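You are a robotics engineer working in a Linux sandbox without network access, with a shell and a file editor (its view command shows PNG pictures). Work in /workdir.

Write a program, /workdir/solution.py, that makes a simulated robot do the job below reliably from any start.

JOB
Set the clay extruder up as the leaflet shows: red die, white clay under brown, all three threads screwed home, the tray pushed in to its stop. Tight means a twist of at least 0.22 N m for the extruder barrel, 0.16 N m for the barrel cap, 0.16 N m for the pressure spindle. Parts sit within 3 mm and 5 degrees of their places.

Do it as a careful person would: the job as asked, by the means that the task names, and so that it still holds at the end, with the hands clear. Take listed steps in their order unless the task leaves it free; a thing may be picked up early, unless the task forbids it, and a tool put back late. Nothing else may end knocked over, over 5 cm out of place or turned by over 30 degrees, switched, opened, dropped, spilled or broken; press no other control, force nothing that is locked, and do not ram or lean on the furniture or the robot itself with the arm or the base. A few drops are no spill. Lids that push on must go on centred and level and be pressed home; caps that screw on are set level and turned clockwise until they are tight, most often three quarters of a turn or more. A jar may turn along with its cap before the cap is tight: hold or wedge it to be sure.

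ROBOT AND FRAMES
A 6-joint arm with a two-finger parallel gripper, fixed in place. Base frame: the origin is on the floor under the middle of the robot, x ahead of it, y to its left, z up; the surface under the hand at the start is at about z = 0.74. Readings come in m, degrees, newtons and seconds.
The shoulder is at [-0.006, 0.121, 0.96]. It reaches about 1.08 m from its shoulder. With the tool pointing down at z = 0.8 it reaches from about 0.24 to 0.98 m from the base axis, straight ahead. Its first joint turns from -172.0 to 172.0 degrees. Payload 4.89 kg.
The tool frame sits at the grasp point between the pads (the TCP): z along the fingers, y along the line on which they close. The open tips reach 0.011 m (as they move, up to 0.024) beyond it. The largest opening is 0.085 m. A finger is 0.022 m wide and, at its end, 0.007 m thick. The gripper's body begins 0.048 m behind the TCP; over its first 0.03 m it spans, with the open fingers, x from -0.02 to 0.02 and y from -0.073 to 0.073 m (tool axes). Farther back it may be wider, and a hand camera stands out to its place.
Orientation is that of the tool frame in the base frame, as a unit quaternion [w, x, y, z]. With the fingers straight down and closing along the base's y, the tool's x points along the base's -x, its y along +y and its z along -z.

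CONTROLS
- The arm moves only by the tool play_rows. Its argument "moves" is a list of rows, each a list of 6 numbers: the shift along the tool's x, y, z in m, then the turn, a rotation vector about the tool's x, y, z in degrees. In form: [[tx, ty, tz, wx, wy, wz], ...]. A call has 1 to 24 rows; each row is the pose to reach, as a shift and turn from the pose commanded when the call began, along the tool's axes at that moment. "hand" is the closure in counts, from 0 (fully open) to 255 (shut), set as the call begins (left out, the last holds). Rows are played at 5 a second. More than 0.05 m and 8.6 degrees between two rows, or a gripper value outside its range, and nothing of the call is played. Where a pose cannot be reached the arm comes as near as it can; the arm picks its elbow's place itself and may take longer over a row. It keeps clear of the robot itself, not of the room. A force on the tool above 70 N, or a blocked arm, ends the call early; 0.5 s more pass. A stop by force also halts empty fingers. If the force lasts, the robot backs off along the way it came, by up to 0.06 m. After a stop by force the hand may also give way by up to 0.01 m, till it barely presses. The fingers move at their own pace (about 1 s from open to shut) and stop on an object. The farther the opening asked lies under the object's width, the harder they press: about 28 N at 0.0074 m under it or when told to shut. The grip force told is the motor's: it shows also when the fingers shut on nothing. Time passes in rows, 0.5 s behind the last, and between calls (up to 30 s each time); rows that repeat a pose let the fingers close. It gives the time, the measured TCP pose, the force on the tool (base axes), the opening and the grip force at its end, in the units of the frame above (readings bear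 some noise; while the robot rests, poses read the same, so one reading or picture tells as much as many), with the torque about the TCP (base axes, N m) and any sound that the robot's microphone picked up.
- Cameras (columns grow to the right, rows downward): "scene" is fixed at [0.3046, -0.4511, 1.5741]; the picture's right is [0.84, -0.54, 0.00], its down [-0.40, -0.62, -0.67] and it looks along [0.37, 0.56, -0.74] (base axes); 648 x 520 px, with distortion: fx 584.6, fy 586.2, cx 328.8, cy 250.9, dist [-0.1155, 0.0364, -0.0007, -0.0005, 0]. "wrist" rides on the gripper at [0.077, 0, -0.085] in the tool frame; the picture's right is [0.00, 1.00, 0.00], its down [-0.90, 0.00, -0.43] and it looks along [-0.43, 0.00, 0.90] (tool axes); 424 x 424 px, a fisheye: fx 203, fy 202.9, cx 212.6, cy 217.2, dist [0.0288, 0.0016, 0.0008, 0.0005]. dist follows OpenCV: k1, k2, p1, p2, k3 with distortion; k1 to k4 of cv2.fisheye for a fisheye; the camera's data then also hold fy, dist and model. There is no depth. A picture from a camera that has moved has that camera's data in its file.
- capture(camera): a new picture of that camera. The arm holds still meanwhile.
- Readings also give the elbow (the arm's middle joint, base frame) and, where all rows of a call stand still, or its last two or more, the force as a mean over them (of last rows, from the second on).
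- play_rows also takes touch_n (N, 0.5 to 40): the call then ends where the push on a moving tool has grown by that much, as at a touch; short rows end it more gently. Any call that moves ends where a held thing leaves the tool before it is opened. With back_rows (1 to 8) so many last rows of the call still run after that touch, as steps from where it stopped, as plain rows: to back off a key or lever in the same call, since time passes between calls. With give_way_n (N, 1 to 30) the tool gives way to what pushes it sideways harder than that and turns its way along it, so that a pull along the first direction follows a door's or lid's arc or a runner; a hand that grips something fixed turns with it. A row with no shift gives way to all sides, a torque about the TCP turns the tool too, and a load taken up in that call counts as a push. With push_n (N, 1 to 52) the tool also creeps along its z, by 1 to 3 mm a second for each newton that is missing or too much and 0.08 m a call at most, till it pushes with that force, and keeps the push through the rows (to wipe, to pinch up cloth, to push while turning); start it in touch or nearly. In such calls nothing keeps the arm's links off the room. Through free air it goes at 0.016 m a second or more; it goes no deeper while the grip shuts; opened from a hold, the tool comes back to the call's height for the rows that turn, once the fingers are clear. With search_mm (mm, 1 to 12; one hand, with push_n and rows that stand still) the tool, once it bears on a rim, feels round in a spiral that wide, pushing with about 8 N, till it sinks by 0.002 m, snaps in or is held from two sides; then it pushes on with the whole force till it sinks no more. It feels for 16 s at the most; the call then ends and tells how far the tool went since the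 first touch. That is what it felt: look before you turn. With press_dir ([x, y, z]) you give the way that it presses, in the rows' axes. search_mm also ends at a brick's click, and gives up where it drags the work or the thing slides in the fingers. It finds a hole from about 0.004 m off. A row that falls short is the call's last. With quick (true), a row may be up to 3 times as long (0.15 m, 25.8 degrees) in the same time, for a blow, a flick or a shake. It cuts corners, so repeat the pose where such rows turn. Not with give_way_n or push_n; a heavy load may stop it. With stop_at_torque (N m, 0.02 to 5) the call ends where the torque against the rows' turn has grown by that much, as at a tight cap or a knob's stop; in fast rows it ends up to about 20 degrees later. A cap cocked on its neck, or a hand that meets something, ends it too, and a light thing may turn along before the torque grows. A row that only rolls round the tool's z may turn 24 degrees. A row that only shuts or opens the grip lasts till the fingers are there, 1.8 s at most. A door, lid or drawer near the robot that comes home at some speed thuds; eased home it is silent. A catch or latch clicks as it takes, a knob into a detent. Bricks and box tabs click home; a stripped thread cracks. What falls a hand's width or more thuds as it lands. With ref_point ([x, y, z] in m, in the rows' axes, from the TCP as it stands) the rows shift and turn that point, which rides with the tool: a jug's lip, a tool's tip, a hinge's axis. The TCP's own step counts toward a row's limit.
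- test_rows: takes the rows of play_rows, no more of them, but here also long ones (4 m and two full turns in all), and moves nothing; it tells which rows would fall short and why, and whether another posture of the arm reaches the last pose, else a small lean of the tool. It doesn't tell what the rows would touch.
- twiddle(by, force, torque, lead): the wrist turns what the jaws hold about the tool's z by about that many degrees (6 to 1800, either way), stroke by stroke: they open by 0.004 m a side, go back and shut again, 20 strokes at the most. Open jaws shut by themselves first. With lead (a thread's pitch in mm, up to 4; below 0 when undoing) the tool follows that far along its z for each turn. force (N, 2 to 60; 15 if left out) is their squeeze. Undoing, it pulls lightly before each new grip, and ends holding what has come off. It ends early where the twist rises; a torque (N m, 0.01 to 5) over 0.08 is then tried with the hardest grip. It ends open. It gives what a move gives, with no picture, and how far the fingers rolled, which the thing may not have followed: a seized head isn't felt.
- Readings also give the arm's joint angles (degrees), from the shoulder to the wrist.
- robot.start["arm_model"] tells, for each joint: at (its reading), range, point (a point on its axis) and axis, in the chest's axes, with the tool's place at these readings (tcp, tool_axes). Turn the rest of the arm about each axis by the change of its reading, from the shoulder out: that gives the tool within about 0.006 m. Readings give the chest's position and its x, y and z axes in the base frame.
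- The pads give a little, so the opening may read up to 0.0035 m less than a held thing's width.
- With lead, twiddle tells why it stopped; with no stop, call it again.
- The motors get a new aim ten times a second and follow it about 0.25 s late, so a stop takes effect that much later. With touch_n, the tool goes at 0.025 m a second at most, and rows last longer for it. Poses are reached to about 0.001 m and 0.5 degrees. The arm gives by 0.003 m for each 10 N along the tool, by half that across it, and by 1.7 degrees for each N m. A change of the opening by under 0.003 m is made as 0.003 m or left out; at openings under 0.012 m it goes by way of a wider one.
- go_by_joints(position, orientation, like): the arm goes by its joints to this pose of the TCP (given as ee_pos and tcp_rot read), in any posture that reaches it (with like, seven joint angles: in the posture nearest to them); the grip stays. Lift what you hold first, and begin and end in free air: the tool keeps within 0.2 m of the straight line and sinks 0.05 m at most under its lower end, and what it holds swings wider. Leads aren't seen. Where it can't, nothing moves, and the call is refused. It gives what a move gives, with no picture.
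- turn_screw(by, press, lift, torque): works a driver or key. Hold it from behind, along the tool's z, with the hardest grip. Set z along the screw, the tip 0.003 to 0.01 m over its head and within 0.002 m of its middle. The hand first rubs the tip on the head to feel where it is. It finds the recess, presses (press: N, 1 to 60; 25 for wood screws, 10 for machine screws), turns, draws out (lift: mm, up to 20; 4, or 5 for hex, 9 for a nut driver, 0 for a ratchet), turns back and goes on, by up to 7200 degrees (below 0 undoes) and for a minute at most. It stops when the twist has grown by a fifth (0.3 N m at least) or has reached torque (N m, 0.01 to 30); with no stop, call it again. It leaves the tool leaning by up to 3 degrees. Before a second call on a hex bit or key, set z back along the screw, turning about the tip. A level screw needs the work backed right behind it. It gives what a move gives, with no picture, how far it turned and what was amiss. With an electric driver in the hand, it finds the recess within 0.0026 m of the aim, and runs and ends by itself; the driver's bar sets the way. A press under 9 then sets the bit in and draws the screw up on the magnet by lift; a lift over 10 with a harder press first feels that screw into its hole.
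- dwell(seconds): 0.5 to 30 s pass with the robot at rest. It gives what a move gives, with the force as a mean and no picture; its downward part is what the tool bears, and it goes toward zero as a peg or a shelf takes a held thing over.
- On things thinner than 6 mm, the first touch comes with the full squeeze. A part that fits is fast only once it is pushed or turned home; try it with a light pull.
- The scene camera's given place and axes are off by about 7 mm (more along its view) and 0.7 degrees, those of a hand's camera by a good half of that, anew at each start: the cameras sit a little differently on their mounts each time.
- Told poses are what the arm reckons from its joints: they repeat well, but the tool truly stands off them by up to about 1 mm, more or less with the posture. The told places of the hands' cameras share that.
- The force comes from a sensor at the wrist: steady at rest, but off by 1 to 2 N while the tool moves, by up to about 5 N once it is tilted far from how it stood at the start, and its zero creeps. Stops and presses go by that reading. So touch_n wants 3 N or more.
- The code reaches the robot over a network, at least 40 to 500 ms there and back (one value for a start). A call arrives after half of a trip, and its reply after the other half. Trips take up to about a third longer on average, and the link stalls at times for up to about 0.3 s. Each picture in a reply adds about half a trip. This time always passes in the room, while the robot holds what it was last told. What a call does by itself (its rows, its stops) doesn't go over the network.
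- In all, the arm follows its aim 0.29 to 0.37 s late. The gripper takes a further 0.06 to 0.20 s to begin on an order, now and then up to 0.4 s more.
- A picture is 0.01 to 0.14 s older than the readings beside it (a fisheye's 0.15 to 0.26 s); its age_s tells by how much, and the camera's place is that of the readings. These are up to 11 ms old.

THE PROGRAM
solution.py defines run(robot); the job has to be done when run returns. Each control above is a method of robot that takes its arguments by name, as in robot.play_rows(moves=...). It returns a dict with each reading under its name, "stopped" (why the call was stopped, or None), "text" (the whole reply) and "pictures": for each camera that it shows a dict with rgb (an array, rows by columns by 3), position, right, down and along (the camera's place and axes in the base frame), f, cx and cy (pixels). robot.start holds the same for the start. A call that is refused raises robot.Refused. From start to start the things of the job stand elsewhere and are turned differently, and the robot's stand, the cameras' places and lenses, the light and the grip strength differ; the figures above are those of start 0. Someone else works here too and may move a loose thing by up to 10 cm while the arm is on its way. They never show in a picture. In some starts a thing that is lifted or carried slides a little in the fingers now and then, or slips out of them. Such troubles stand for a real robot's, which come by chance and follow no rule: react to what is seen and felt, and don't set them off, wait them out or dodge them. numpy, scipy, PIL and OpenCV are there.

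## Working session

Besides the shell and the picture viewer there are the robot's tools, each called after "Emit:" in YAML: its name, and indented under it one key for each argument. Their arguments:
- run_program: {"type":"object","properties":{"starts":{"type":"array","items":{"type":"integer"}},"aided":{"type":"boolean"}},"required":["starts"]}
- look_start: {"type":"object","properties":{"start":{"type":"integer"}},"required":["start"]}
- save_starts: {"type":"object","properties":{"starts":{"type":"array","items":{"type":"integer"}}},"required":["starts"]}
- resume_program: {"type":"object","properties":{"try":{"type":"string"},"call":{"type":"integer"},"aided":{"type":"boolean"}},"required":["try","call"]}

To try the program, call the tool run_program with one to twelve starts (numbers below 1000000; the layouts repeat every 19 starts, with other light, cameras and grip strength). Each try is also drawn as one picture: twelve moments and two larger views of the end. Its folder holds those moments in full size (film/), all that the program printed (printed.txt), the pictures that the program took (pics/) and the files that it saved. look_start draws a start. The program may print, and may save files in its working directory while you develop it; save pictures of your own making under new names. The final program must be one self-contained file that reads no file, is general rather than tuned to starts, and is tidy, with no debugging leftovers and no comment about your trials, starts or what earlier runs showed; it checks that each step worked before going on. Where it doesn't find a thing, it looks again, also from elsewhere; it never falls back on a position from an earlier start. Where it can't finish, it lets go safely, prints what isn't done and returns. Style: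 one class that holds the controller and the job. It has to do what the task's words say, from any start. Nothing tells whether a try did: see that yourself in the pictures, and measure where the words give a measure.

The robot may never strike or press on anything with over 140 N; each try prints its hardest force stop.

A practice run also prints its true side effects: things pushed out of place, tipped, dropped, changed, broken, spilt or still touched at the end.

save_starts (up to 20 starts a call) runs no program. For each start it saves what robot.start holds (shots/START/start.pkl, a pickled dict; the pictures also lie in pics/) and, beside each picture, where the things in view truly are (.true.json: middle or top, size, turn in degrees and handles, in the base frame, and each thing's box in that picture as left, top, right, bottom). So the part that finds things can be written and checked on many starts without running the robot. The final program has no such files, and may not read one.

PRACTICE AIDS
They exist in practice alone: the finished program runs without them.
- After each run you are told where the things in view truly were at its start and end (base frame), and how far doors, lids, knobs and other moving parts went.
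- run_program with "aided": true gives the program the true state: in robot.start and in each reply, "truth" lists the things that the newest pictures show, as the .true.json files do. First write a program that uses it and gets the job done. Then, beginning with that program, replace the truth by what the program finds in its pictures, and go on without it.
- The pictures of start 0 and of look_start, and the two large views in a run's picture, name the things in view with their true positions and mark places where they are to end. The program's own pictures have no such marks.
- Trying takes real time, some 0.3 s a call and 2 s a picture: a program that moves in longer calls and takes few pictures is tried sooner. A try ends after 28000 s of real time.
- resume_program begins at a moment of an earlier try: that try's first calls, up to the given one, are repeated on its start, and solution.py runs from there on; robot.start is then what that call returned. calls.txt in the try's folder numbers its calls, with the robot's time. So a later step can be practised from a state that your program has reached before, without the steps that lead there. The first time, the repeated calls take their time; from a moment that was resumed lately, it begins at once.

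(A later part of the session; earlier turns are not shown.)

```bash
cd /workdir; cat runs/007_start0/log.txt | grep -v capture | awk 'NR<5 || NR>12' | cut -c1-250
```

```text
namespace(base=array([0.06  , 0.    , 0.9601]), offset=np.float64(0.13401756680316285), upper=np.float64(0.4250139224696702), fore=np.float64(0.39203919265261766), wrist=np.float64(0.1000745527224), tool=np.float64(0.24203546))
1 play 9  t 2.4 [0.5202, 0.0501, 1.08] j6 -10.8 F [-0.5, 0.3, 0.3] [-0.03, -0.05, 0.03] w 0.0853 0.0
2 dwel 0 {'seconds': 0.5} t 3.5 [0.5202, 0.05, 1.0803] j6 -10.8 F [-0.2, 0.4, 0.4] [-0.03, -0.01, 0.03] w 0.0853 0.0 mean force: [-0.21, 0.34, 0.25]
3 dwel 0 {'seconds': 0.5} t 4.5 [0.5202, 0.05, 1.0803] j6 -10.8 F [0.0, 0.3, 0.4] [-0.01, 0.01, 0.04] w 0.0853 0.1 mean force: [-0.16, 0.32, 0.24]
calib [ 0.0003  0.0016 -0.0002  0.2408  0.0018 -0.0007 -0.0049 -0.2178  0.2137  0.3365] 0.8309212306017343
== state cal after call 20
21 play 9  t 31.9 [0.6894, 0.3183, 0.8491] j6 15.8 F [-0.3, -0.5, 0.2] [0.12, -0.01, 0.03] w 0.0853 0.1
  measured catch tray [0.6368 0.3198 0.7549] [-0.     0.    -0.212] 0.92
   truth catch tray [0.637, 0.318, 0.755] -160.0 0 {}
23 play 2 {'hand': 21} t 33.2 [0.6895, 0.3181, 0.8491] j6 15.8 F [-0.1, -0.6, 0.1] [0.12, 0.0, 0.02] w 0.0783 0.1 mean force: [-0.34, -0.67, 0.15]
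24 play 11  t 36.1 [0.6232, 0.3605, 0.8169] j6 91.2 F [0.3, -0.5, 0.1] [0.09, 0.04, 0.0] w 0.0783 0.2
25 play 2  t 37.1 [0.6217, 0.3602, 0.818] j6 91.6 F [0.2, 0.1, 0.3] [0.0, 0.02, -0.01] w 0.0783 0.0
26 play 2  t 38.2 [0.6219, 0.36, 0.8168] j6 91.5 F [0.0, -0.1, 0.2] [0.03, -0.02, 0.01] w 0.0783 0.0
27 play 2  t 39.2 [0.6221, 0.3607, 0.8182] j6 91.1 F [-0.1, -0.5, 0.0] [0.08, -0.02, 0.01] w 0.0783 0.0
29 play 3 {'touch_n': 6} t 42.2 [0.6228, 0.3597, 0.7673] j6 91.0 F [0.0, -0.1, 0.6] [0.04, 0.0, 0.03] w 0.0783 0.0
30 play 2  t 43.2 [0.6228, 0.3605, 0.7675] j6 91.6 F [-0.1, 0.0, 0.1] [0.03, -0.01, 0.03] w 0.0783 0.0
31 play 2  t 44.3 [0.6217, 0.361, 0.7678] j6 91.1 F [-0.1, 0.1, 0.4] [-0.01, -0.01, 0.01] w 0.0783 0.1
32 play 2  t 45.3 [0.6218, 0.3594, 0.7678] j6 91.1 F [0.0, 0.6, 0.2] [-0.07, -0.01, 0.0] w 0.0783 0.1
33 play 2 {'hand': 132} t 47.0 [0.6218, 0.3594, 0.7679] j6 91.1 F [0.0, 0.7, 0.6] [-0.09, 0.0, -0.01] w 0.056 27.8 mean force: [-0.07, 0.48, 0.41]
  in hand catch tray [-0.8073 -0.2961 -0.7627] [ 0.1235 -1.4383  0.1379] 0.88 abs [0.6368 0.3189 0.7557]
   truth catch tray [0.637, 0.318, 0.755] -160.0 0 {}
35 play 6  t 49.0 [0.6223, 0.3596, 0.8275] j6 91.0 F [-0.3, 0.2, -0.8] [0.01, -0.05, 0.0] w 0.056 27.8
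  in hand catch tray [-0.6963 -0.5734 -0.4063] [ 0.187  -1.0711  0.1916] 0.85 abs [0.637  0.3192 0.8148]
   truth catch tray [0.637, 0.318, 0.814] -160.0 1 {}
37 play 15  t 52.8 [0.5015, 0.0258, 0.7972] j6 -14.4 F [-0.5, 0.4, -0.3] [-0.05, -0.05, 0.02] w 0.056 27.8
  in hand catch tray [-0.7231  0.3026 -1.3592] [ 0.0044 -1.4046  0.0317] 0.86 abs [0.5446 0.0268 0.7858]
   truth catch tray [0.544, 0.025, 0.785] -90.0 1 {}
39 play 6  t 54.7 [0.582, 0.0253, 0.7977] j6 -12.3 F [-0.6, 0.1, -0.1] [-0.01, -0.07, 0.02] w 0.056 27.9
40 play 2  t 55.8 [0.5825, 0.0251, 0.7789] j6 -12.8 F [-0.2, -0.1, -0.2] [0.03, -0.01, 0.02] w 0.056 27.8
41 play 2  t 56.8 [0.5831, 0.0247, 0.7799] j6 -12.2 F [-0.2, 0.0, -0.2] [0.02, -0.02, 0.01] w 0.056 27.5
42 play 2  t 57.9 [0.5825, 0.0251, 0.7788] j6 -12.3 F [-0.2, 0.0, 0.0] [-0.01, -0.04, 0.04] w 0.056 27.8
  in hand catch tray [-0.5425 -0.116   0.5208] [-0.0967  0.1861  0.0053] 0.91 abs [0.6261 0.026  0.7664]
   truth catch tray [0.625, 0.024, 0.766] -90.0 0 {}
44 play 2 {'touch_n': 4} t 59.2 [0.5831, 0.0252, 0.7728] j6 -13.0 F [-0.1, 0.2, 1.0] [-0.03, -0.05, 0.02] w 0.056 28.1 stopped in row 2: the force on the tool changed by as much as was asked; the commanded pose now lies on the row's line, as far alon
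tray bottom 0.7462356652059177
  in hand catch tray [-0.4685 -0.2111  0.3525] [-0.1562 -0.1128 -0.0113] 0.89 abs [0.6267 0.0264 0.7609]
   truth catch tray [0.626, 0.025, 0.76] -90.0 0 {}
46 play 2 {'hand': 30} t 60.8 [0.5831, 0.0252, 0.7728] j6 -13.0 F [-0.4, 0.1, 0.4] [-0.02, -0.07, 0.02] w 0.0751 0.1 mean force: [-0.36, 0.03, 0.45]
47 play 3  t 62.0 [0.5824, 0.0256, 0.8224] j6 -12.7 F [0.2, -0.3, 0.1] [0.07, 0.04, 0.01] w 0.0751 0.1
   truth catch tray [0.626, 0.025, 0.76] -90.0 0 {}
49 play 2 {'hand': 195} t 64.0 [0.5824, 0.0257, 0.8225] j6 -12.7 F [0.0, -0.4, -0.1] [0.08, 0.02, 0.01] w 0.0203 0.1 mean force: [0.07, -0.37, -0.13]
50 play 5  t 65.6 [0.5407, 0.0255, 0.7825] j6 -14.3 F [0.0, 1.0, 0.5] [-0.12, 0.0, 0.0] w 0.0203 0.1
51 play 3 {'touch_n': 5} t 68.5 [0.5893, 0.0266, 0.7815] j6 -12.7 F [-1.0, 0.2, 0.1] [-0.02, 0.01, 0.02] w 0.0203 0.0 stopped in row 2: the force on the tool changed by as much as was asked; the commanded pose now lies on the row's line, as far along
   truth catch tray [0.654, 0.025, 0.76] -90.0 0 {}
53 play 5  t 70.3 [0.54, 0.0256, 0.8424] j6 -14.3 F [0.4, 0.4, -0.3] [-0.03, 0.04, -0.02] w 0.0203 0.1
   truth catch tray [0.654, 0.025, 0.76] -90.0 0 {}
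== state tray after call 54
55 play 2 {'hand': 75} t 72.0 [0.5401, 0.0256, 0.8424] j6 -14.3 F [0.3, 0.6, -0.4] [-0.05, 0.03, -0.02] w 0.0603 0.0 mean force: [0.25, 0.56, -0.27]
56 play 10  t 74.8 [0.6879, 0.1415, 0.8341] j6 1.0 F [-0.2, -0.3, 0.0] [0.08, -0.04, 0.02] w 0.0603 0.2
  measured red die [0.6321 0.1431 0.7613] [ 0. -0. -0.] 1.0
   truth red die [0.632, 0.142, 0.762] -84.0 0 {}
58 play 2 {'hand': 93} t 76.2 [0.6878, 0.1414, 0.8342] j6 1.0 F [-0.4, 0.0, -0.3] [0.05, -0.06, 0.01] w 0.0545 0.1 mean force: [-0.39, -0.17, -0.21]
59 play 3  t 77.4 [0.632, 0.1425, 0.8321] j6 0.8 F [-0.2, 0.3, 0.5] [-0.02, -0.03, 0.04] w 0.0545 0.0
60 play 2  t 78.4 [0.6328, 0.1436, 0.8332] j6 1.1 F [-0.1, -0.1, 0.0] [0.05, -0.02, 0.01] w 0.0545 0.0
61 play 2  t 79.5 [0.6314, 0.1433, 0.8323] j6 0.8 F [0.0, -0.3, 0.2] [0.06, 0.01, 0.01] w 0.0545 0.0
62 play 2  t 80.5 [0.6321, 0.1426, 0.8332] j6 0.6 F [0.0, 0.0, 0.0] [0.0, 0.0, -0.01] w 0.0545 0.2
64 play 3 {'touch_n': 6} t 83.5 [0.6321, 0.1426, 0.7826] j6 1.1 F [-0.4, -0.3, 0.6] [0.05, -0.06, 0.02] w 0.0545 0.0
65 play 2  t 84.5 [0.632, 0.1441, 0.7827] j6 0.9 F [0.1, -0.2, 0.7] [0.05, 0.03, 0.02] w 0.0545 0.0
66 play 2  t 85.6 [0.6325, 0.1426, 0.7827] j6 1.2 F [0.0, -0.1, 0.2] [0.02, -0.01, 0.01] w 0.0545 0.0
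67 play 2  t 86.6 [0.6316, 0.1434, 0.7827] j6 0.7 F [0.1, -0.2, 0.1] [0.05, 0.02, 0.02] w 0.0545 0.1
68 play 2 {'hand': 198} t 88.1 [0.6316, 0.1434, 0.7828] j6 0.7 F [0.0, -0.4, 0.5] [0.07, 0.02, 0.02] w 0.0336 27.9 mean force: [0.06, -0.27, 0.38]
  in hand red die [-1.5798  0.5993  1.3738] [ 0.0085 -1.7901  0.    ] 0.95 abs [0.6337 0.1437 0.7599]
   truth red die [0.632, 0.142, 0.763] -84.0 0 {}
70 play 4  t 89.6 [0.6313, 0.1431, 0.8221] j6 0.7 F [-0.4, 0.0, -0.7] [0.01, -0.06, 0.0] w 0.0336 27.7
  in hand red die [-1.5022  0.893   0.7946] [-0.1542 -1.5162 -0.0011] 0.92 abs [0.6333 0.1437 0.7998]
   truth red die [0.632, 0.142, 0.802] -84.0 0 {}
72 play 13  t 93.1 [0.6652, 0.0275, 0.8643] j6 -10.3 F [-0.7, 0.2, -0.2] [-0.03, -0.1, 0.02] w 0.0336 27.7
73 play 3  t 94.3 [0.6647, 0.0268, 0.8442] j6 -10.1 F [-0.2, -0.1, 0.2] [0.05, -0.01, 0.02] w 0.0336 28.3
74 play 2  t 95.4 [0.665, 0.0275, 0.8433] j6 -10.5 F [-0.5, -0.1, 0.5] [0.04, -0.08, 0.0] w 0.0336 27.8
75 play 2  t 96.4 [0.6647, 0.0269, 0.8444] j6 -10.1 F [-0.1, 0.3, 0.3] [-0.01, -0.03, 0.02] w 0.0336 27.8
  in hand red die [-0.7945  0.9087  0.0162] [ 0.0293 -0.7192 -0.    ] 0.9 abs [0.666  0.0275 0.8228]
   truth red die [0.665, 0.026, 0.824] -84.0 0 {}
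77 play 2 {'touch_n': 4} t 97.8 [0.6648, 0.0265, 0.8361] j6 -10.4 F [-0.1, 0.4, 0.5] [-0.02, -0.03, 0.01] w 0.0336 27.4 stopped in row 2: the force on the tool changed by as much as was asked; the commanded pose now lies on the row's line, as far alo
die bottom 0.8100559057700744
  in hand red die [ 4.3711  0.6427 -6.4743] [-0.0172  3.8071  0.0007] 0.87 abs [0.6609 0.0268 0.821 ]
   truth red die [0.665, 0.026, 0.816] -84.0 0 {}
79 play 2 {'hand': 105} t 99.2 [0.6648, 0.0266, 0.8361] j6 -10.4 F [0.0, 0.0, 0.3] [0.01, -0.02, 0.01] w 0.0496 0.1 mean force: [-0.15, 0.06, 0.58]
80 play 3  t 100.4 [0.6649, 0.0266, 0.8763] j6 -10.4 F [-0.1, 0.0, -0.5] [0.02, -0.02, 0.0] w 0.0496 0.0
   truth red die [0.665, 0.025, 0.813] -83.0 0 {}
== state die after call 81
82 play 2 {'hand': 75} t 102.0 [0.6649, 0.0266, 0.8763] j6 -10.4 F [-0.1, 0.0, -0.4] [0.01, -0.02, 0.0] w 0.0597 0.0 mean force: [-0.12, 0.07, -0.42]
83 play 10  t 104.8 [0.8464, 0.3125, 0.8501] j6 12.9 F [-0.4, -0.1, 0.0] [0.01, -0.05, 0.01] w 0.0597 0.1
  measured extruder barrel [0.8484 0.3146 0.7618] [ 0.8741 -1.9656 -0.2666] 0.7
   truth extruder barrel [0.849, 0.313, 0.762] -156.0 95 {}
85 play 2 {'hand': 75} t 106.0 [0.8465, 0.3123, 0.8502] j6 12.8 F [-0.4, -0.3, 0.2] [0.05, -0.06, 0.02] w 0.0597 0.0 mean force: [-0.43, -0.07, 0.19]
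86 play 21  t 110.9 [0.8125, 0.2985, 0.8108] j6 154.0 F [1.6, 0.9, 0.0] [-0.05, 0.2, 0.05] w 0.0597 0.0
87 play 3  t 112.1 [0.8086, 0.2971, 0.8067] j6 169.0 F [1.7, 1.5, 0.4] [-0.11, 0.24, -0.08] w 0.0597 0.2
89 play 3 {'touch_n': 6} t 115.1 [0.8383, 0.31, 0.7683] j6 169.4 F [1.4, 1.5, -0.4] [-0.1, 0.11, -0.06] w 0.0597 0.1
90 play 2  t 116.1 [0.8378, 0.3105, 0.7681] j6 169.0 F [1.7, 1.5, 0.0] [-0.11, 0.17, -0.04] w 0.0597 0.0
91 play 2  t 117.2 [0.8386, 0.3099, 0.7693] j6 169.6 F [1.6, 1.7, -0.2] [-0.11, 0.16, -0.08] w 0.0597 0.0
92 play 2  t 118.2 [0.8375, 0.3105, 0.7682] j6 169.5 F [1.7, 1.6, -0.2] [-0.11, 0.16, -0.04] w 0.0597 0.1
93 play 2 {'hand': 192} t 119.8 [0.8375, 0.3105, 0.7684] j6 169.0 F [1.3, 1.8, 0.1] [-0.11, 0.13, -0.07] w 0.0357 27.7 mean force: [1.48, 1.69, -0.11]
  in hand extruder barrel [-0.7179 -0.4167  1.7795] [ 0.011  -0.8147 -0.0167] 0.57 abs [0.8488 0.3152 0.7599]
   truth extruder barrel [0.848, 0.314, 0.762] 178.0 95 {}
95 play 5  t 121.8 [0.8372, 0.3103, 0.8181] j6 169.0 F [1.5, 1.5, -1.4] [-0.1, 0.16, -0.05] w 0.0357 27.9
  in hand extruder barrel [-0.1808 -1.1147 -0.7445] [ 0.1276 -2.8844 -0.1862] 0.64 abs [0.8471 0.3152 0.8119]
   truth extruder barrel [0.848, 0.314, 0.812] 178.0 95 {}
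```

```bash
cd /workdir; ls; ls dev runs; wc -l dev/*.py
```

```text
data
dev
pics
runs
shots
solution.py
start0
summ.py
tmp
dev:
__pycache__
base.py
build.py
e1.py
explib.py
fit.py
harness.py
job.py
p1_geom.py
p2_vision.py
p3_job.py
t1.py
t2.py
t3.py
t4.py
t5.py
t6.py

runs:
002_start0
003_start0
004_start0
004_start1
004_start14
004_start2
005_start4
006_start4
007_start0
   77 dev/base.py
    5 dev/build.py
   48 dev/e1.py
   33 dev/explib.py
  131 dev/fit.py
   27 dev/harness.py
  474 dev/job.py
  210 dev/p1_geom.py
  106 dev/p2_vision.py
  158 dev/p3_job.py
   10 dev/t1.py
   33 dev/t2.py
   34 dev/t3.py
   44 dev/t4.py
   28 dev/t5.py
   14 dev/t6.py
 1432 total
```

```bash
cd /workdir; cat dev/p1_geom.py dev/p2_vision.py
```

```text
"""Sets up the clay extruder in the leaflet's order.

The wrist camera is calibrated on the extruder's stand. Every part is then found by fitting a
simple solid model to the pictures, measured again in the fingers, and put in by touch.
Lengths are in metres (the models' in millimetres), angles in degrees. A pose is a 4 x 4 matrix.
A stance of the hand is [x, y, z, yaw, tilt]: a positive tilt points the fingers toward the yaw.
"""
from itertools import product
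from types import SimpleNamespace as Record

import cv2
import numpy as np
from scipy.spatial.transform import Rotation

UP = np.array([0.0, 0.0, 1.0])


# ---------------------------------------------------------------- geometry

def box(x0, x1, y0, y1, z0, z1):
    return Record(lo=np.array([x0, y0, z0]) / 1000, hi=np.array([x1, y1, z1]) / 1000, radius=0, bore=0)


def tube(diameter, z0, z1, bore=0):
    r = diameter / 2
    return Record(lo=np.array([-r, -r, z0]) / 1000, hi=np.array([r, r, z1]) / 1000,
                  radius=r / 1000, bore=bore / 2000)


def pose_at(position, yaw=0.0, pitch=0.0):
    """The pose whose z axis leans by the pitch toward the yaw."""
    pose = np.eye(4)
    cy, cp = np.cos(np.radians([yaw, pitch]))
    sy, sp = np.sin(np.radians([yaw, pitch]))
    pose[:3, :3] = [[cy * cp, -sy, cy * sp], [sy * cp, cy, sy * sp], [-sp, 0, cp]]
    pose[:3, 3] = position
    return pose


def tool_at(stance):
    return pose_at(stance[:3], stance[3], 180 - stance[4])


def nudge(change):
    """The pose given by a shift and a rotation vector."""
    pose = np.eye(4)
    pose[:3, :3] = Rotation.from_rotvec(change[3:6], degrees=True).as_matrix()
    pose[:3, 3] = change[:3]
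    return pose


def into(pose, points):
    return (points - pose[:3, 3]) @ pose[:3, :3]


def out_of(pose, points):
    return points @ pose[:3, :3].T + pose[:3, 3]


def heading(vector):
    return np.degrees(np.arctan2(vector[1], vector[0]))


def toward(yaw):
    return np.array([np.cos(np.radians(yaw)), np.sin(np.radians(yaw)), 0.0])


def lean(pose):
    return np.degrees(np.arccos(np.clip(pose[2, 2], -1, 1)))


def wrapped(angle):
    return (angle + 180) % 360 - 180


def shifted(stance, shift):
    return stance + np.r_[shift, 0, 0]


def between(stances, step, turn):
    """Evenly spaced stances along a path, without its first."""
    way = []
    for a, b in zip(stances, stances[1:]):
        count = int(np.ceil(max(np.linalg.norm((b - a)[:3]) / step, np.linalg.norm((b - a)[3:]) / turn)))
        way += [a + (b - a) * (i + 1) / count for i in range(count)]
    return way


def filling(solids, gap=0.006):
    """Points that fill the solids."""
    points = []
    for solid in solids:
        axes = [np.linspace(a, b, int((b - a) / gap) + 2) for a, b in zip(solid.lo, solid.hi)]
        grid = np.stack(np.meshgrid(*axes), -1).reshape(-1, 3)
        if solid.radius:
            grid[:, :2] /= np.maximum(np.hypot(grid[:, 0], grid[:, 1]) / solid.radius, 1)[:, None]
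        points.append(grid)
    return np.vstack(points)


def distance(solids, points):
    """How far each point lies outside the solids; below zero inside."""
    nearest = np.full(len(points), 1.0)
    for solid in solids:
        beyond = np.maximum(solid.lo - points, points - solid.hi)
        if solid.radius:
            beyond = np.c_[np.hypot(points[:, 0], points[:, 1]) - solid.radius, beyond[:, 2]]
        outside = np.linalg.norm(np.maximum(beyond, 0), axis=1)
        nearest = np.minimum(nearest, outside + np.minimum(beyond.max(1), 0))
    return nearest


def hidden(solids, points, eye, grow=-1e-4):
    """Which points the solids hide from the eye."""
    ray = eye - points
    ray[np.abs(ray) < 1e-9] = 1e-9
    flat = (ray[:, :2] ** 2).sum(1)
    closest = -(points[:, :2] * ray[:, :2]).sum(1) / flat
    miss = ((points[:, :2] + closest[:, None] * ray[:, :2]) ** 2).sum(1)
    blocked = np.zeros(len(points), bool)
    for solid in solids:
        a, b = (solid.lo - grow - points) / ray, (solid.hi + grow - points) / ray
        enter, leave = np.maximum(np.minimum(a, b).max(1), 0), np.minimum(np.maximum(a, b).min(1), 1)
        if solid.radius:
            half = np.sqrt(np.maximum((solid.radius + grow) ** 2 - miss, 0) / flat)
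            enter, leave = np.maximum(enter, closest - half), np.minimum(leave, closest + half)
        if solid.bore:
            half = np.sqrt(np.maximum((solid.bore - grow) ** 2 - miss, 0) / flat)
            leave = np.where((enter > closest - half) & (leave < closest + half), enter, leave)
        blocked |= leave > enter
    return blocked


def outline(solids, eye, gap):
    """Points on the edges and silhouettes that show from the eye, and the edges' directions."""
    points, directions, lines = [], [], []
    for solid in solids:
        if not solid.radius:
            for k, u, v in product(range(3), (solid.lo, solid.hi), (solid.lo, solid.hi)):
                ends = np.array([solid.lo, solid.hi])
                ends[:, k - 1], ends[:, k - 2] = u[k - 1], v[k - 2]
                lines.append(ends)
            continue
        for radius, z in product({solid.radius, solid.bore} - {0}, (solid.lo[2], solid.hi[2])):
            a = np.linspace(0, 2 * np.pi, max(12, int(2 * np.pi * radius / gap)), endpoint=False)
            points.append(np.c_[radius * np.cos(a), radius * np.sin(a), np.full(len(a), z)])
            directions.append(np.c_[-np.sin(a), np.cos(a), np.zeros(len(a))])
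        if np.hypot(*eye[:2]) > solid.radius:
            spread = np.degrees(np.arccos(solid.radius / np.hypot(*eye[:2])))
            for side in (-spread, spread):
                lines.append(solid.radius * toward(heading(eye) + side) + np.outer([solid.lo[2], solid.hi[2]], UP))
    for a, b in lines:
        count = int(np.linalg.norm(b - a) / gap + 0.5)
        points.append(a + np.outer((np.arange(count) + 0.5) / max(count, 1), b - a))
        directions.append(np.tile((b - a) / np.linalg.norm(b - a), (count, 1)))
    points, directions = np.vstack(points), np.vstack(directions)
    shown = ~hidden(solids, points, eye)
    return points[shown], directions[shown]


# ---------------------------------------------------------------- the hand and the kit

LENS = np.array([0.077, 0.0, -0.085])
WRIST = [box(-20, 20, -66, 66, -85, -50), tube(84, -285, -75), box(38, 102, -15, 15, -122, -80),
         box(-58, -38, -16, 16, -132, -88)]


def tip_reach(opening):
    """How far the finger tips reach beyond the TCP: they swing forward as they close."""
    return np.sqrt(0.057 ** 2 - (opening / 2 - 0.006) ** 2) - 0.033


def fingers(opening):
    half, tip = opening * 500, tip_reach(opening) * 1000
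    solids = []
    for side in (-1, 1):
        for x, inner, outer, z0, z1 in ((11, half, half + 7, tip - 38, tip),
                                        (7.5, half + 7, half + 15, tip - 40, tip - 13),
                                        (13, half + 2, half + 27, tip - 52, tip - 38),
                                        (19, half + 2, half + 31, -70, tip - 47)):
            solids.append(box(-x, x, *sorted((side * inner, side * outer)), z0, z1))
    return solids


def thing(solids, colour, rests, length=0, width=0, depth=0):
    """rests: the (pitch, height of the middle) at which it can lie; length: along its axis;
    width: between the fingers; depth: how far below its top the finger tips take it."""
    return Record(solids=solids, points=filling(solids), colour=colour, length=length / 1000,
                  rests=[(pitch, z / 1000) for pitch, z in rests], width=width / 1000, depth=depth / 1000)


TRAY, DIE, BARREL, WHITE, BROWN = 'catch tray', 'red die', 'extruder barrel', 'white clay', 'brown clay'
PISTON, CAP, SPINDLE, STAND, BLOCK = 'brass piston', 'barrel cap', 'pressure spindle', 'stand', 'screw block'
KIT = {
    STAND: thing([box(-80, 50, -65, 65, 0, 4), box(-40, 40, -49, 49, 4, 60.2), tube(40, 60.2, 71.8, 36),
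                  tube(36, 60.2, 68, 25.5)], 'green', [(0, 0)]),
    BLOCK: thing([box(-32, 32, -32, 32, -18, 17.5), tube(14, 17.4, 17.6)], 'wood', [(0, 18)], 36),
    TRAY: thing([box(-44, 50, -28, 28, -15, -12.7), box(-44, 50, -28, -25.4, -12.7, -3.2),
                 box(-44, 50, 25.4, 28, -12.7, -3.2), box(47.4, 50, -25.4, 25.4, -12.7, -3.2),
                 box(-50, -44, -28, 28, -15, 13.5)], 'white', [(0, 15)], 30, 56, 22),
    DIE: thing([tube(34, -3.6, 3.6)], 'red', [(0, 22.5), (0, 4.5)], 9, 34, 6),
    BARREL: thing([tube(50.8, -49.4, -32.2, 41), tube(35.8, -32.2, 49.5, 29)], 'metal',
                  [(95, 22), (0, 50)], 100, 36, 30),
    WHITE: thing([tube(25.2, -12.5, 12.5)], 'white', [(0, 14.5), (90, 12.5)], 29, 25, 15),
    BROWN: thing([tube(25.2, -12.5, 12.5)], 'brown', [(0, 14.5), (90, 12.5)], 29, 25, 15),
    PISTON: thing([tube(27, -7.3, 7.3)], 'brass', [(0, 8.5), (90, 13.5)], 17, 27, 8),
    CAP: thing([tube(46.3, -9, 8.7, 13)], 'black', [(0, 10), (90, 23.5)], 20, 47, 16),
    SPINDLE: thing([tube(43.3, 18.3, 33.1), tube(15.7, 7.7, 18.3), tube(11.5, -27.7, 7.7),
                    tube(7.5, -34, -27.7)], 'orange', [(90, 21), (72, 15)], 68, 43, 16),
}


# ---------------------------------------------------------------- pictures

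CONTRAST = np.array([[0.3, 0.5, 0.2], [1.2, -1.2, 0.0], [-0.5, -0.5, 1.0]], np.float32)


def project(view, points):
    local = into(view.pose, points)
    off_axis = np.hypot(local[..., 0], local[..., 1]) + 1e-12
    angle = np.arctan2(off_axis, local[..., 2])
    scale = angle * np.polyval([*view.dist[3::-1], 1], angle ** 2) / off_axis
    return local[..., :2] * scale[..., None] * view.focal + view.centre


def sample(image, pixels, how=cv2.INTER_LINEAR):
    flat = pixels.reshape(-1, 2).astype(np.float32)
    padded = np.vstack([flat, np.zeros((512 - len(flat) % 512, 2), np.float32)]).reshape(-1, 512, 2)
    values = cv2.remap(image, padded, None, how, borderMode=cv2.BORDER_REPLICATE)
    return values.reshape((-1,) + image.shape[2:])[:len(flat)].reshape(pixels.shape[:-1] + image.shape[2:])


def shows(view, points, others=()):
    """Which points lie in the picture, hidden neither by the hand nor by other things."""
    eye = view.pose[:3, 3]
    shown = np.linalg.norm(project(view, points) - view.centre, axis=1) < 0.465 * min(view.image.shape[:2])
    shown &= ~hidden(view.hand, into(view.tool, points), into(view.tool, eye), 0.0015)
    for pose, solids in others:
        shown &= ~hidden(solids, into(pose, points), into(pose, eye))
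    return shown


def edge_marks(view, solids, pose, gap, others=()):
    """The model's edge points that the view shows: in the model, in the picture, their normals there."""
    points, directions = outline(solids, into(pose, view.pose[:3, 3]), gap)
    shown = shows(view, out_of(pose, points), others)
    points, directions = points[shown], directions[shown]
    pixels = project(view, out_of(pose, points))
    along = (project(view, out_of(pose, points + 1e-4 * directions)) - pixels) * gap / 1e-4
    spacing = np.linalg.norm(along, axis=1) + 1e-9
    return Record(points=points, pixels=pixels, normals=along[:, ::-1] * (1, -1) / spacing[:, None],
                  weights=np.minimum(spacing / 2.5, 1))


def nearest_edges(view, marks, span):
    """For each mark, how far along its normal the picture has an edge, and the edge's contrast."""
    steps = np.arange(-span - 1.5, span + 1.51, 0.5)
    normals = marks.normals[:, None, None]
    pixels = (marks.pixels[:, None, None] + steps[:, None, None] * normals
              + np.array([[-1], [0], [1]]) * normals[..., ::-1] * (1, -1))
    profiles = sample(view.image, pixels, cv2.INTER_CUBIC).mean(2)
    slopes = np.linalg.norm(profiles[:, 4:] - profiles[:, :-4], axis=2)
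    before, here, after, steps = slopes[:, :-2], slopes[:, 1:-1], slopes[:, 2:], steps[3:-3]
    merit = np.sqrt(here) * (here >= before) * (here > after) * np.exp(-(steps / span) ** 2)
    best = np.arange(len(merit)), merit.argmax(1)
    bend = np.minimum(before[best] - 2 * here[best] + after[best], -1e-6)
    found = merit[best] > 0
    return found * (steps[best[1]] + 0.25 * (before[best] - after[best]) / bend), found * here[best]


def fit(views, solids, place, freedom, spans=(5, 4, 3, 2, 2, 1.5, 1.5), gap=0.0015, others=()):
    """Fits a model's edges to the views. place(x) gives the model's pose for the unknowns x, which
    start at zero and are expected within the freedom. support is the share of edges borne out."""
    freedom = np.array(freedom, float)
    x = np.zeros(len(freedom))
    for span in spans:
        pose = place(x * freedom)
        marks = [edge_marks(view, solids, pose, gap, others) for view in views]
        offsets, contrasts = np.hstack([nearest_edges(view, m, span) for view, m in zip(views, marks)])
        spacing = np.concatenate([m.weights for m in marks])
        weights = spacing * np.clip((contrasts - 0.04) / 0.15, 0, 1)
        slopes = []
        for change in np.eye(len(x)) * 1e-3:
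            moved = place((x + change) * freedom)
            slopes.append(np.concatenate([((project(view, out_of(moved, m.points)) - m.pixels) * m.normals).sum(1)
                                          for view, m in zip(views, marks)]) / 1e-3)
        slopes, step = np.array(slopes), np.zeros(len(x))
        for _ in range(8):
            errors = offsets - step @ slopes
            trust = 4 * weights / (1 + (errors / (0.3 * span)) ** 2) ** 2
            step = np.linalg.solve(slopes * trust @ slopes.T + np.eye(len(x)), slopes @ (trust * offsets) - x)
        x += step
    borne_out = spacing @ ((np.abs(errors) < 1) & (contrasts > 0.06))
    return Record(x=x * freedom, pose=place(x * freedom), support=borne_out / max(spacing.sum(), 10))


def fit_pose(views, solids, pose, freedom, axes=np.eye(3), **options):
    """Refines a pose by a shift and a turn about its origin, both along the given axes."""
    frame = np.eye(4)
    frame[:3, :3], frame[:3, 3] = axes, pose[:3, 3]
    rest = np.linalg.inv(frame) @ pose
    return fit(views, solids, lambda x: frame @ nudge(x) @ rest, freedom, **options)


def make_view(picture, tool, opening, mount):
    """A wrist picture with its colours taken relative to the grey of the table."""
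    rgb = np.asarray(picture['rgb'], np.float32)
    light = rgb.mean(2)
    grey = (light > 35) & (np.ptp(rgb, axis=2) < 0.3 * light)
    rgb = rgb / (np.median(rgb[grey], axis=0) if grey.any() else 100).astype(np.float32)
    told = np.eye(4)
    told[:3, :3] = Rotation.from_matrix(np.c_[picture['right'], picture['down'], picture['along']]).as_matrix()
    told[:3, 3] = picture['position']
    return Record(rgb=rgb, image=rgb @ CONTRAST.T, told=told, pose=told @ nudge(mount), tool=tool,
                  hand=fingers(opening) + WRIST[:2], dist=np.array(picture['dist'], float),
                  focal=np.array([picture['f'], picture['fy']]), centre=np.array([picture['cx'], picture['cy']]))
```

```bash
cd /workdir; cat dev/p3_job.py dev/harness.py dev/build.py
```

```text
# ---------------------------------------------------------------- the controller and the job

class ExtruderJob:
    """Raises RuntimeError wherever a step goes wrong; the step is then tried anew."""

    def __init__(self, robot):
        self.robot = robot
        self.now = robot.start
        self.table = 0.74
        self.mount = np.zeros(6)
        self.places = {}
        self.clutter = np.zeros((0, 3))
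        self.held = None
        self.in_hand = np.eye(4)
        model = robot.start['arm_model']
        joints = np.array(model['point'])
        out, side = toward(model['at'][0]), toward(model['at'][0] + 90)
        in_plane = joints - np.outer((joints - joints[0]) @ side, side)
        on_tool = np.array(model['tcp']) - joints[5]
        along_tool = on_tool @ model['axis'][6]
        self.arm = Record(base=joints[0] + robot.start['chest position'], offset=(joints[5] - joints[0]) @ side,
                          upper=np.linalg.norm(in_plane[3] - in_plane[1]),
                          fore=np.linalg.norm(in_plane[4] - in_plane[3]),
                          wrist=np.sqrt(on_tool @ on_tool - along_tool ** 2), tool=along_tool)

    # ------------------------------------------------------------ moving

    def tool(self):
        pose = pose_at(self.now['ee_pos'])
        pose[:3, :3] = Rotation.from_quat(np.roll(self.now['tcp_rot'], -1)).as_matrix()
        return pose

    def stance(self):
        tool, joints = self.tool(), self.now['joint angles']
        roughly = joints[0] - joints[6]
        yaw = roughly + wrapped(heading(tool[:3, 1]) - 90 - roughly)
        return np.r_[tool[:3, 3], yaw, np.degrees(np.arctan2(tool[:3, 2] @ toward(yaw), -tool[2, 2]))]

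    def play(self, rows, **options):
        self.now = self.robot.play_rows(moves=[[float(value) for value in row] for row in rows], **options)
        if self.held and self.now['grip_width'] < KIT[self.held].width - 0.006:
            name, self.held = self.held, None
            raise RuntimeError(f'the {name} slipped out of the fingers')

    def move(self, *stances, step=0.04, **options):
        """Goes along straight lines. Tells whether it got there; only an awaited touch may stop it."""
        way = between([self.stance(), *stances], step, 7.5)
        for first in range(0, len(way), 20):
            changes = [np.linalg.inv(self.tool()) @ tool_at(stance) for stance in way[first:first + 20]]
            rows = [np.r_[c[:3, 3], Rotation.from_matrix(c[:3, :3]).as_rotvec(degrees=True)] for c in changes]
            self.play(rows + rows[-1:], **options)
            if self.now['stopped'] and 'touch_n' in options:
                return False
            if self.now['stopped'] or 'out of reach' in self.now['text']:
                raise RuntimeError(f"the arm stopped short ({self.now['stopped'] or 'out of reach'})")
        return True

    def settle(self, stance):
        """Goes to a stance near by and takes out what error is left."""
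        for _ in range(3):
            error = stance - self.stance()
            if np.linalg.norm(error[:3]) < 0.0003 and np.linalg.norm(error[3:]) < 0.3:
                break
            self.move(stance, step=0.02)

    def open_to(self, opening):
        self.held = None
        self.play([np.zeros(6)] * 2, hand=int(np.clip(round((0.085 - opening) * 3000), 0, 255)))

    def capture(self):
        picture = self.robot.capture(camera='wrist')['pictures']['wrist']
        return make_view(picture, self.tool(), self.now['grip_width'], self.mount)

    # ------------------------------------------------------------ keeping clear

    def posture(self, stance):
        """The arm's links from the elbow to the tool's axis, or None where it doesn't reach easily."""
        arm, tool = self.arm, tool_at(stance)
        wrist = tool[:3, 3] - arm.tool * tool[:3, 2] - arm.base
        if np.hypot(*wrist[:2]) < 0.22:
            return None
        swing = heading(wrist) - np.degrees(np.arcsin(arm.offset / np.hypot(*wrist[:2])))
        out, side = toward(swing), toward(swing + 90)
        link = np.cross(tool[:3, 2], side)
        if np.linalg.norm(link) < 0.3:
            return None
        link /= np.linalg.norm(link)
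        knuckle = wrist - arm.wrist * link
        fore_end = knuckle - arm.offset * side
        cosine = (fore_end @ fore_end - arm.upper ** 2 - arm.fore ** 2) / (2 * arm.upper * arm.fore)
        bend = np.arccos(np.clip(cosine, -1, 1))
        rise = (np.arctan2(fore_end @ out, fore_end[2])
                - np.arctan2(arm.fore * np.sin(bend), arm.upper + arm.fore * np.cos(bend)))
        flex = np.degrees(rise + bend + np.arctan2(link[2], link @ out))
        roll = np.degrees(np.arctan2(-tool[:3, 0] @ np.cross(tool[:3, 2], link), -tool[:3, 0] @ link))
        roll = swing - stance[3] + wrapped(roll - swing + stance[3])
        if not (14 < np.degrees(bend) < 150 and 5 < flex < 212 and abs(roll) < 172):
            return None
        elbow = arm.upper * (np.sin(rise) * out + np.cos(rise) * UP)
        return arm.base + np.array([elbow, fore_end, knuckle, wrist])

    def obstacles(self, *apart_from):
        return np.vstack([self.clutter] + [out_of(pose, KIT[name].points) for name, pose in self.places.items()
                                           if name not in apart_from])

    def clearance(self, stance, opening, obstacles, load=None):
        """The least gap between the robot, with its load, and the obstacles; -1 out of reach."""
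        links = self.posture(stance)
        if links is None:
            return -1.0
        tool = tool_at(stance)
        local = into(tool, obstacles)
        near = local[(np.abs(local - (0.02, 0, -0.1)) < (0.14, 0.12, 0.23)).all(1)]
        corners = out_of(tool, np.array([c for solid in WRIST for c in product(*zip(solid.lo, solid.hi))]))
        gaps = [0.03, corners[:, 2].min() - self.table, links[:, 2].min() - 0.06 - self.table,
                distance(fingers(opening) + WRIST, near).min(initial=1)]
        if load:
            gaps.append(distance(KIT[load[0]].solids, into(load[1], near)).min(initial=1))
        high = obstacles[obstacles[:, 2] > links[:, 2].min() - 0.09]
        for a, b in zip(links, links[1:]):
            share = np.clip((high - a) @ (b - a) / ((b - a) @ (b - a)), 0, 1)
            gaps.append(np.linalg.norm(high - a - np.outer(share, b - a), axis=1).min(initial=1) - 0.06)
        return min(gaps)

    def load(self):
        return (self.held, self.in_hand) if self.held else None

    def travel(self, goal):
        """Goes to a stance in free air by the lowest way that keeps clear of everything."""
        start, obstacles, opening = self.stance(), self.obstacles(), self.now['grip_width']
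        ends = min(self.clearance(stance, opening, obstacles, self.load()) for stance in (start, goal))
        carried = out_of(self.in_hand, KIT[self.held].points) if self.held else np.array([[0, 0, 0.03]])

        def free(path, margin):
            return all(self.clearance(stance, opening, obstacles, self.load()) > margin
                       and out_of(tool_at(stance), carried)[:, 2].min() - self.table > margin
                       for stance in between(path, 0.015, 6))

        if np.linalg.norm((goal - start)[:3]) < 0.12 and free([start, goal], min(0.015, max(ends - 0.002, 0.006))):
            return self.move(goal)
        for margin, rise, back, detour in product((0.02, 0.008), np.arange(0, 0.3, 0.03), (0, 0.07), (0, 0.2)):
            height = min(start[2], goal[2]) + rise
            first, last = (shifted(s, max(height - s[2], 0) * UP - back * toward(heading(s))) for s in (start, goal))
            middle = (first + last) / 2
            middle = shifted(middle, -detour * toward(heading(middle))) * (1, 1, 1, 1, not detour)
            way = [first, middle, last] if detour else [first, last]
            ramp = min(max(ends, -0.003) - 0.003, margin)
            if free(way, margin) and free([start, first], ramp) and free([last, goal], ramp):
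                return self.move(*way, goal)
        raise RuntimeError('no clear way for the arm')

    def viewpoint(self, target, reach, yaw, tilt=0, lead=8):
        """The stance from which the camera sees the target at this reach, lead degrees off the tool's z."""
        axes = tool_at([0, 0, 0, yaw, tilt])[:3, :3]
        ray = np.array([-np.sin(np.radians(lead)), 0, np.cos(np.radians(lead))])
        return np.r_[target - axes @ (reach * ray + LENS), yaw, tilt]
"""dev-only: logs calls, saves views and state"""
import pickle, numpy as np, time
np.set_printoptions(precision=4,suppress=True,linewidth=220)
LOG=open('log.txt','a',buffering=1)
def say(*a): print(*a,file=LOG)
class Spy:
    def __init__(s,r): s.r=r; s.start=r.start; s.Refused=r.Refused; s.n=0; s.truth={}; s.last=r.start; s.note(r.start)
    def note(s,o):
        for t in o.get('truth') or []: s.truth[t['name']]=t
    def __getattr__(s,name):
        f=getattr(s.r,name)
        def g(**k):
            o=f(**k); s.n+=1; s.note(o)
            if name=='capture':
                pickle.dump(dict(read={a:b for a,b in s.last.items() if a not in('pictures','truth')},truth=o.get('truth'),cam=k['camera'],pic={a:b for a,b in o['pictures'][k['camera']].items() if a!='rgb'}),open(f'pics/{s.n:03d}.pkl','wb'))
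                say(s.n,'capture'); return o
            if name=='test_rows': say(s.n,name,o['text']); return o
            s.last=o
            std=('time','ee_pos','tcp_rot','wrist_force','torque:','grip_width','finger_force','joint angles','elbow','joints allow','chest')
            extra=[l for l in o['text'].split('\n') if not l.startswith(std)]
            say(s.n,name[:4],len(k.get('moves',[])),{a:(round(b,3) if isinstance(b,float) else b) for a,b in k.items() if a!='moves'} or '','t',o['time'],o['ee_pos'],'j6',o['joint angles'][6],'F',o['wrist_force'],o['torque'],'w',o['grip_width'],o['finger_force'],*extra)
            return o
        return g
def save(job,tag):
    pickle.dump({k:v for k,v in job.__dict__.items() if k not in('robot','now')},open(f'state_{tag}.pkl','wb')); say('== state',tag,'after call',job.robot.n)
def restore(cls,robot,path):
    job=cls.__new__(cls); job.__dict__.update(pickle.load(open(path,'rb'))); job.robot=robot; job.now=robot.start; return job
import sys
src=''.join(open(f'/workdir/dev/{p}.py').read() for p in('p1_geom','p2_vision','p3_job'))
open('/workdir/dev/job.py','w').write(src)
if sys.argv[1]=='final': open('/workdir/solution.py','w').write(src)
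else: open('/workdir/solution.py','w').write(src+"\nimport sys; sys.path.insert(0,'/workdir/dev')\nfrom harness import *\n"+open(f'/workdir/dev/{sys.argv[1]}.py').read())
```

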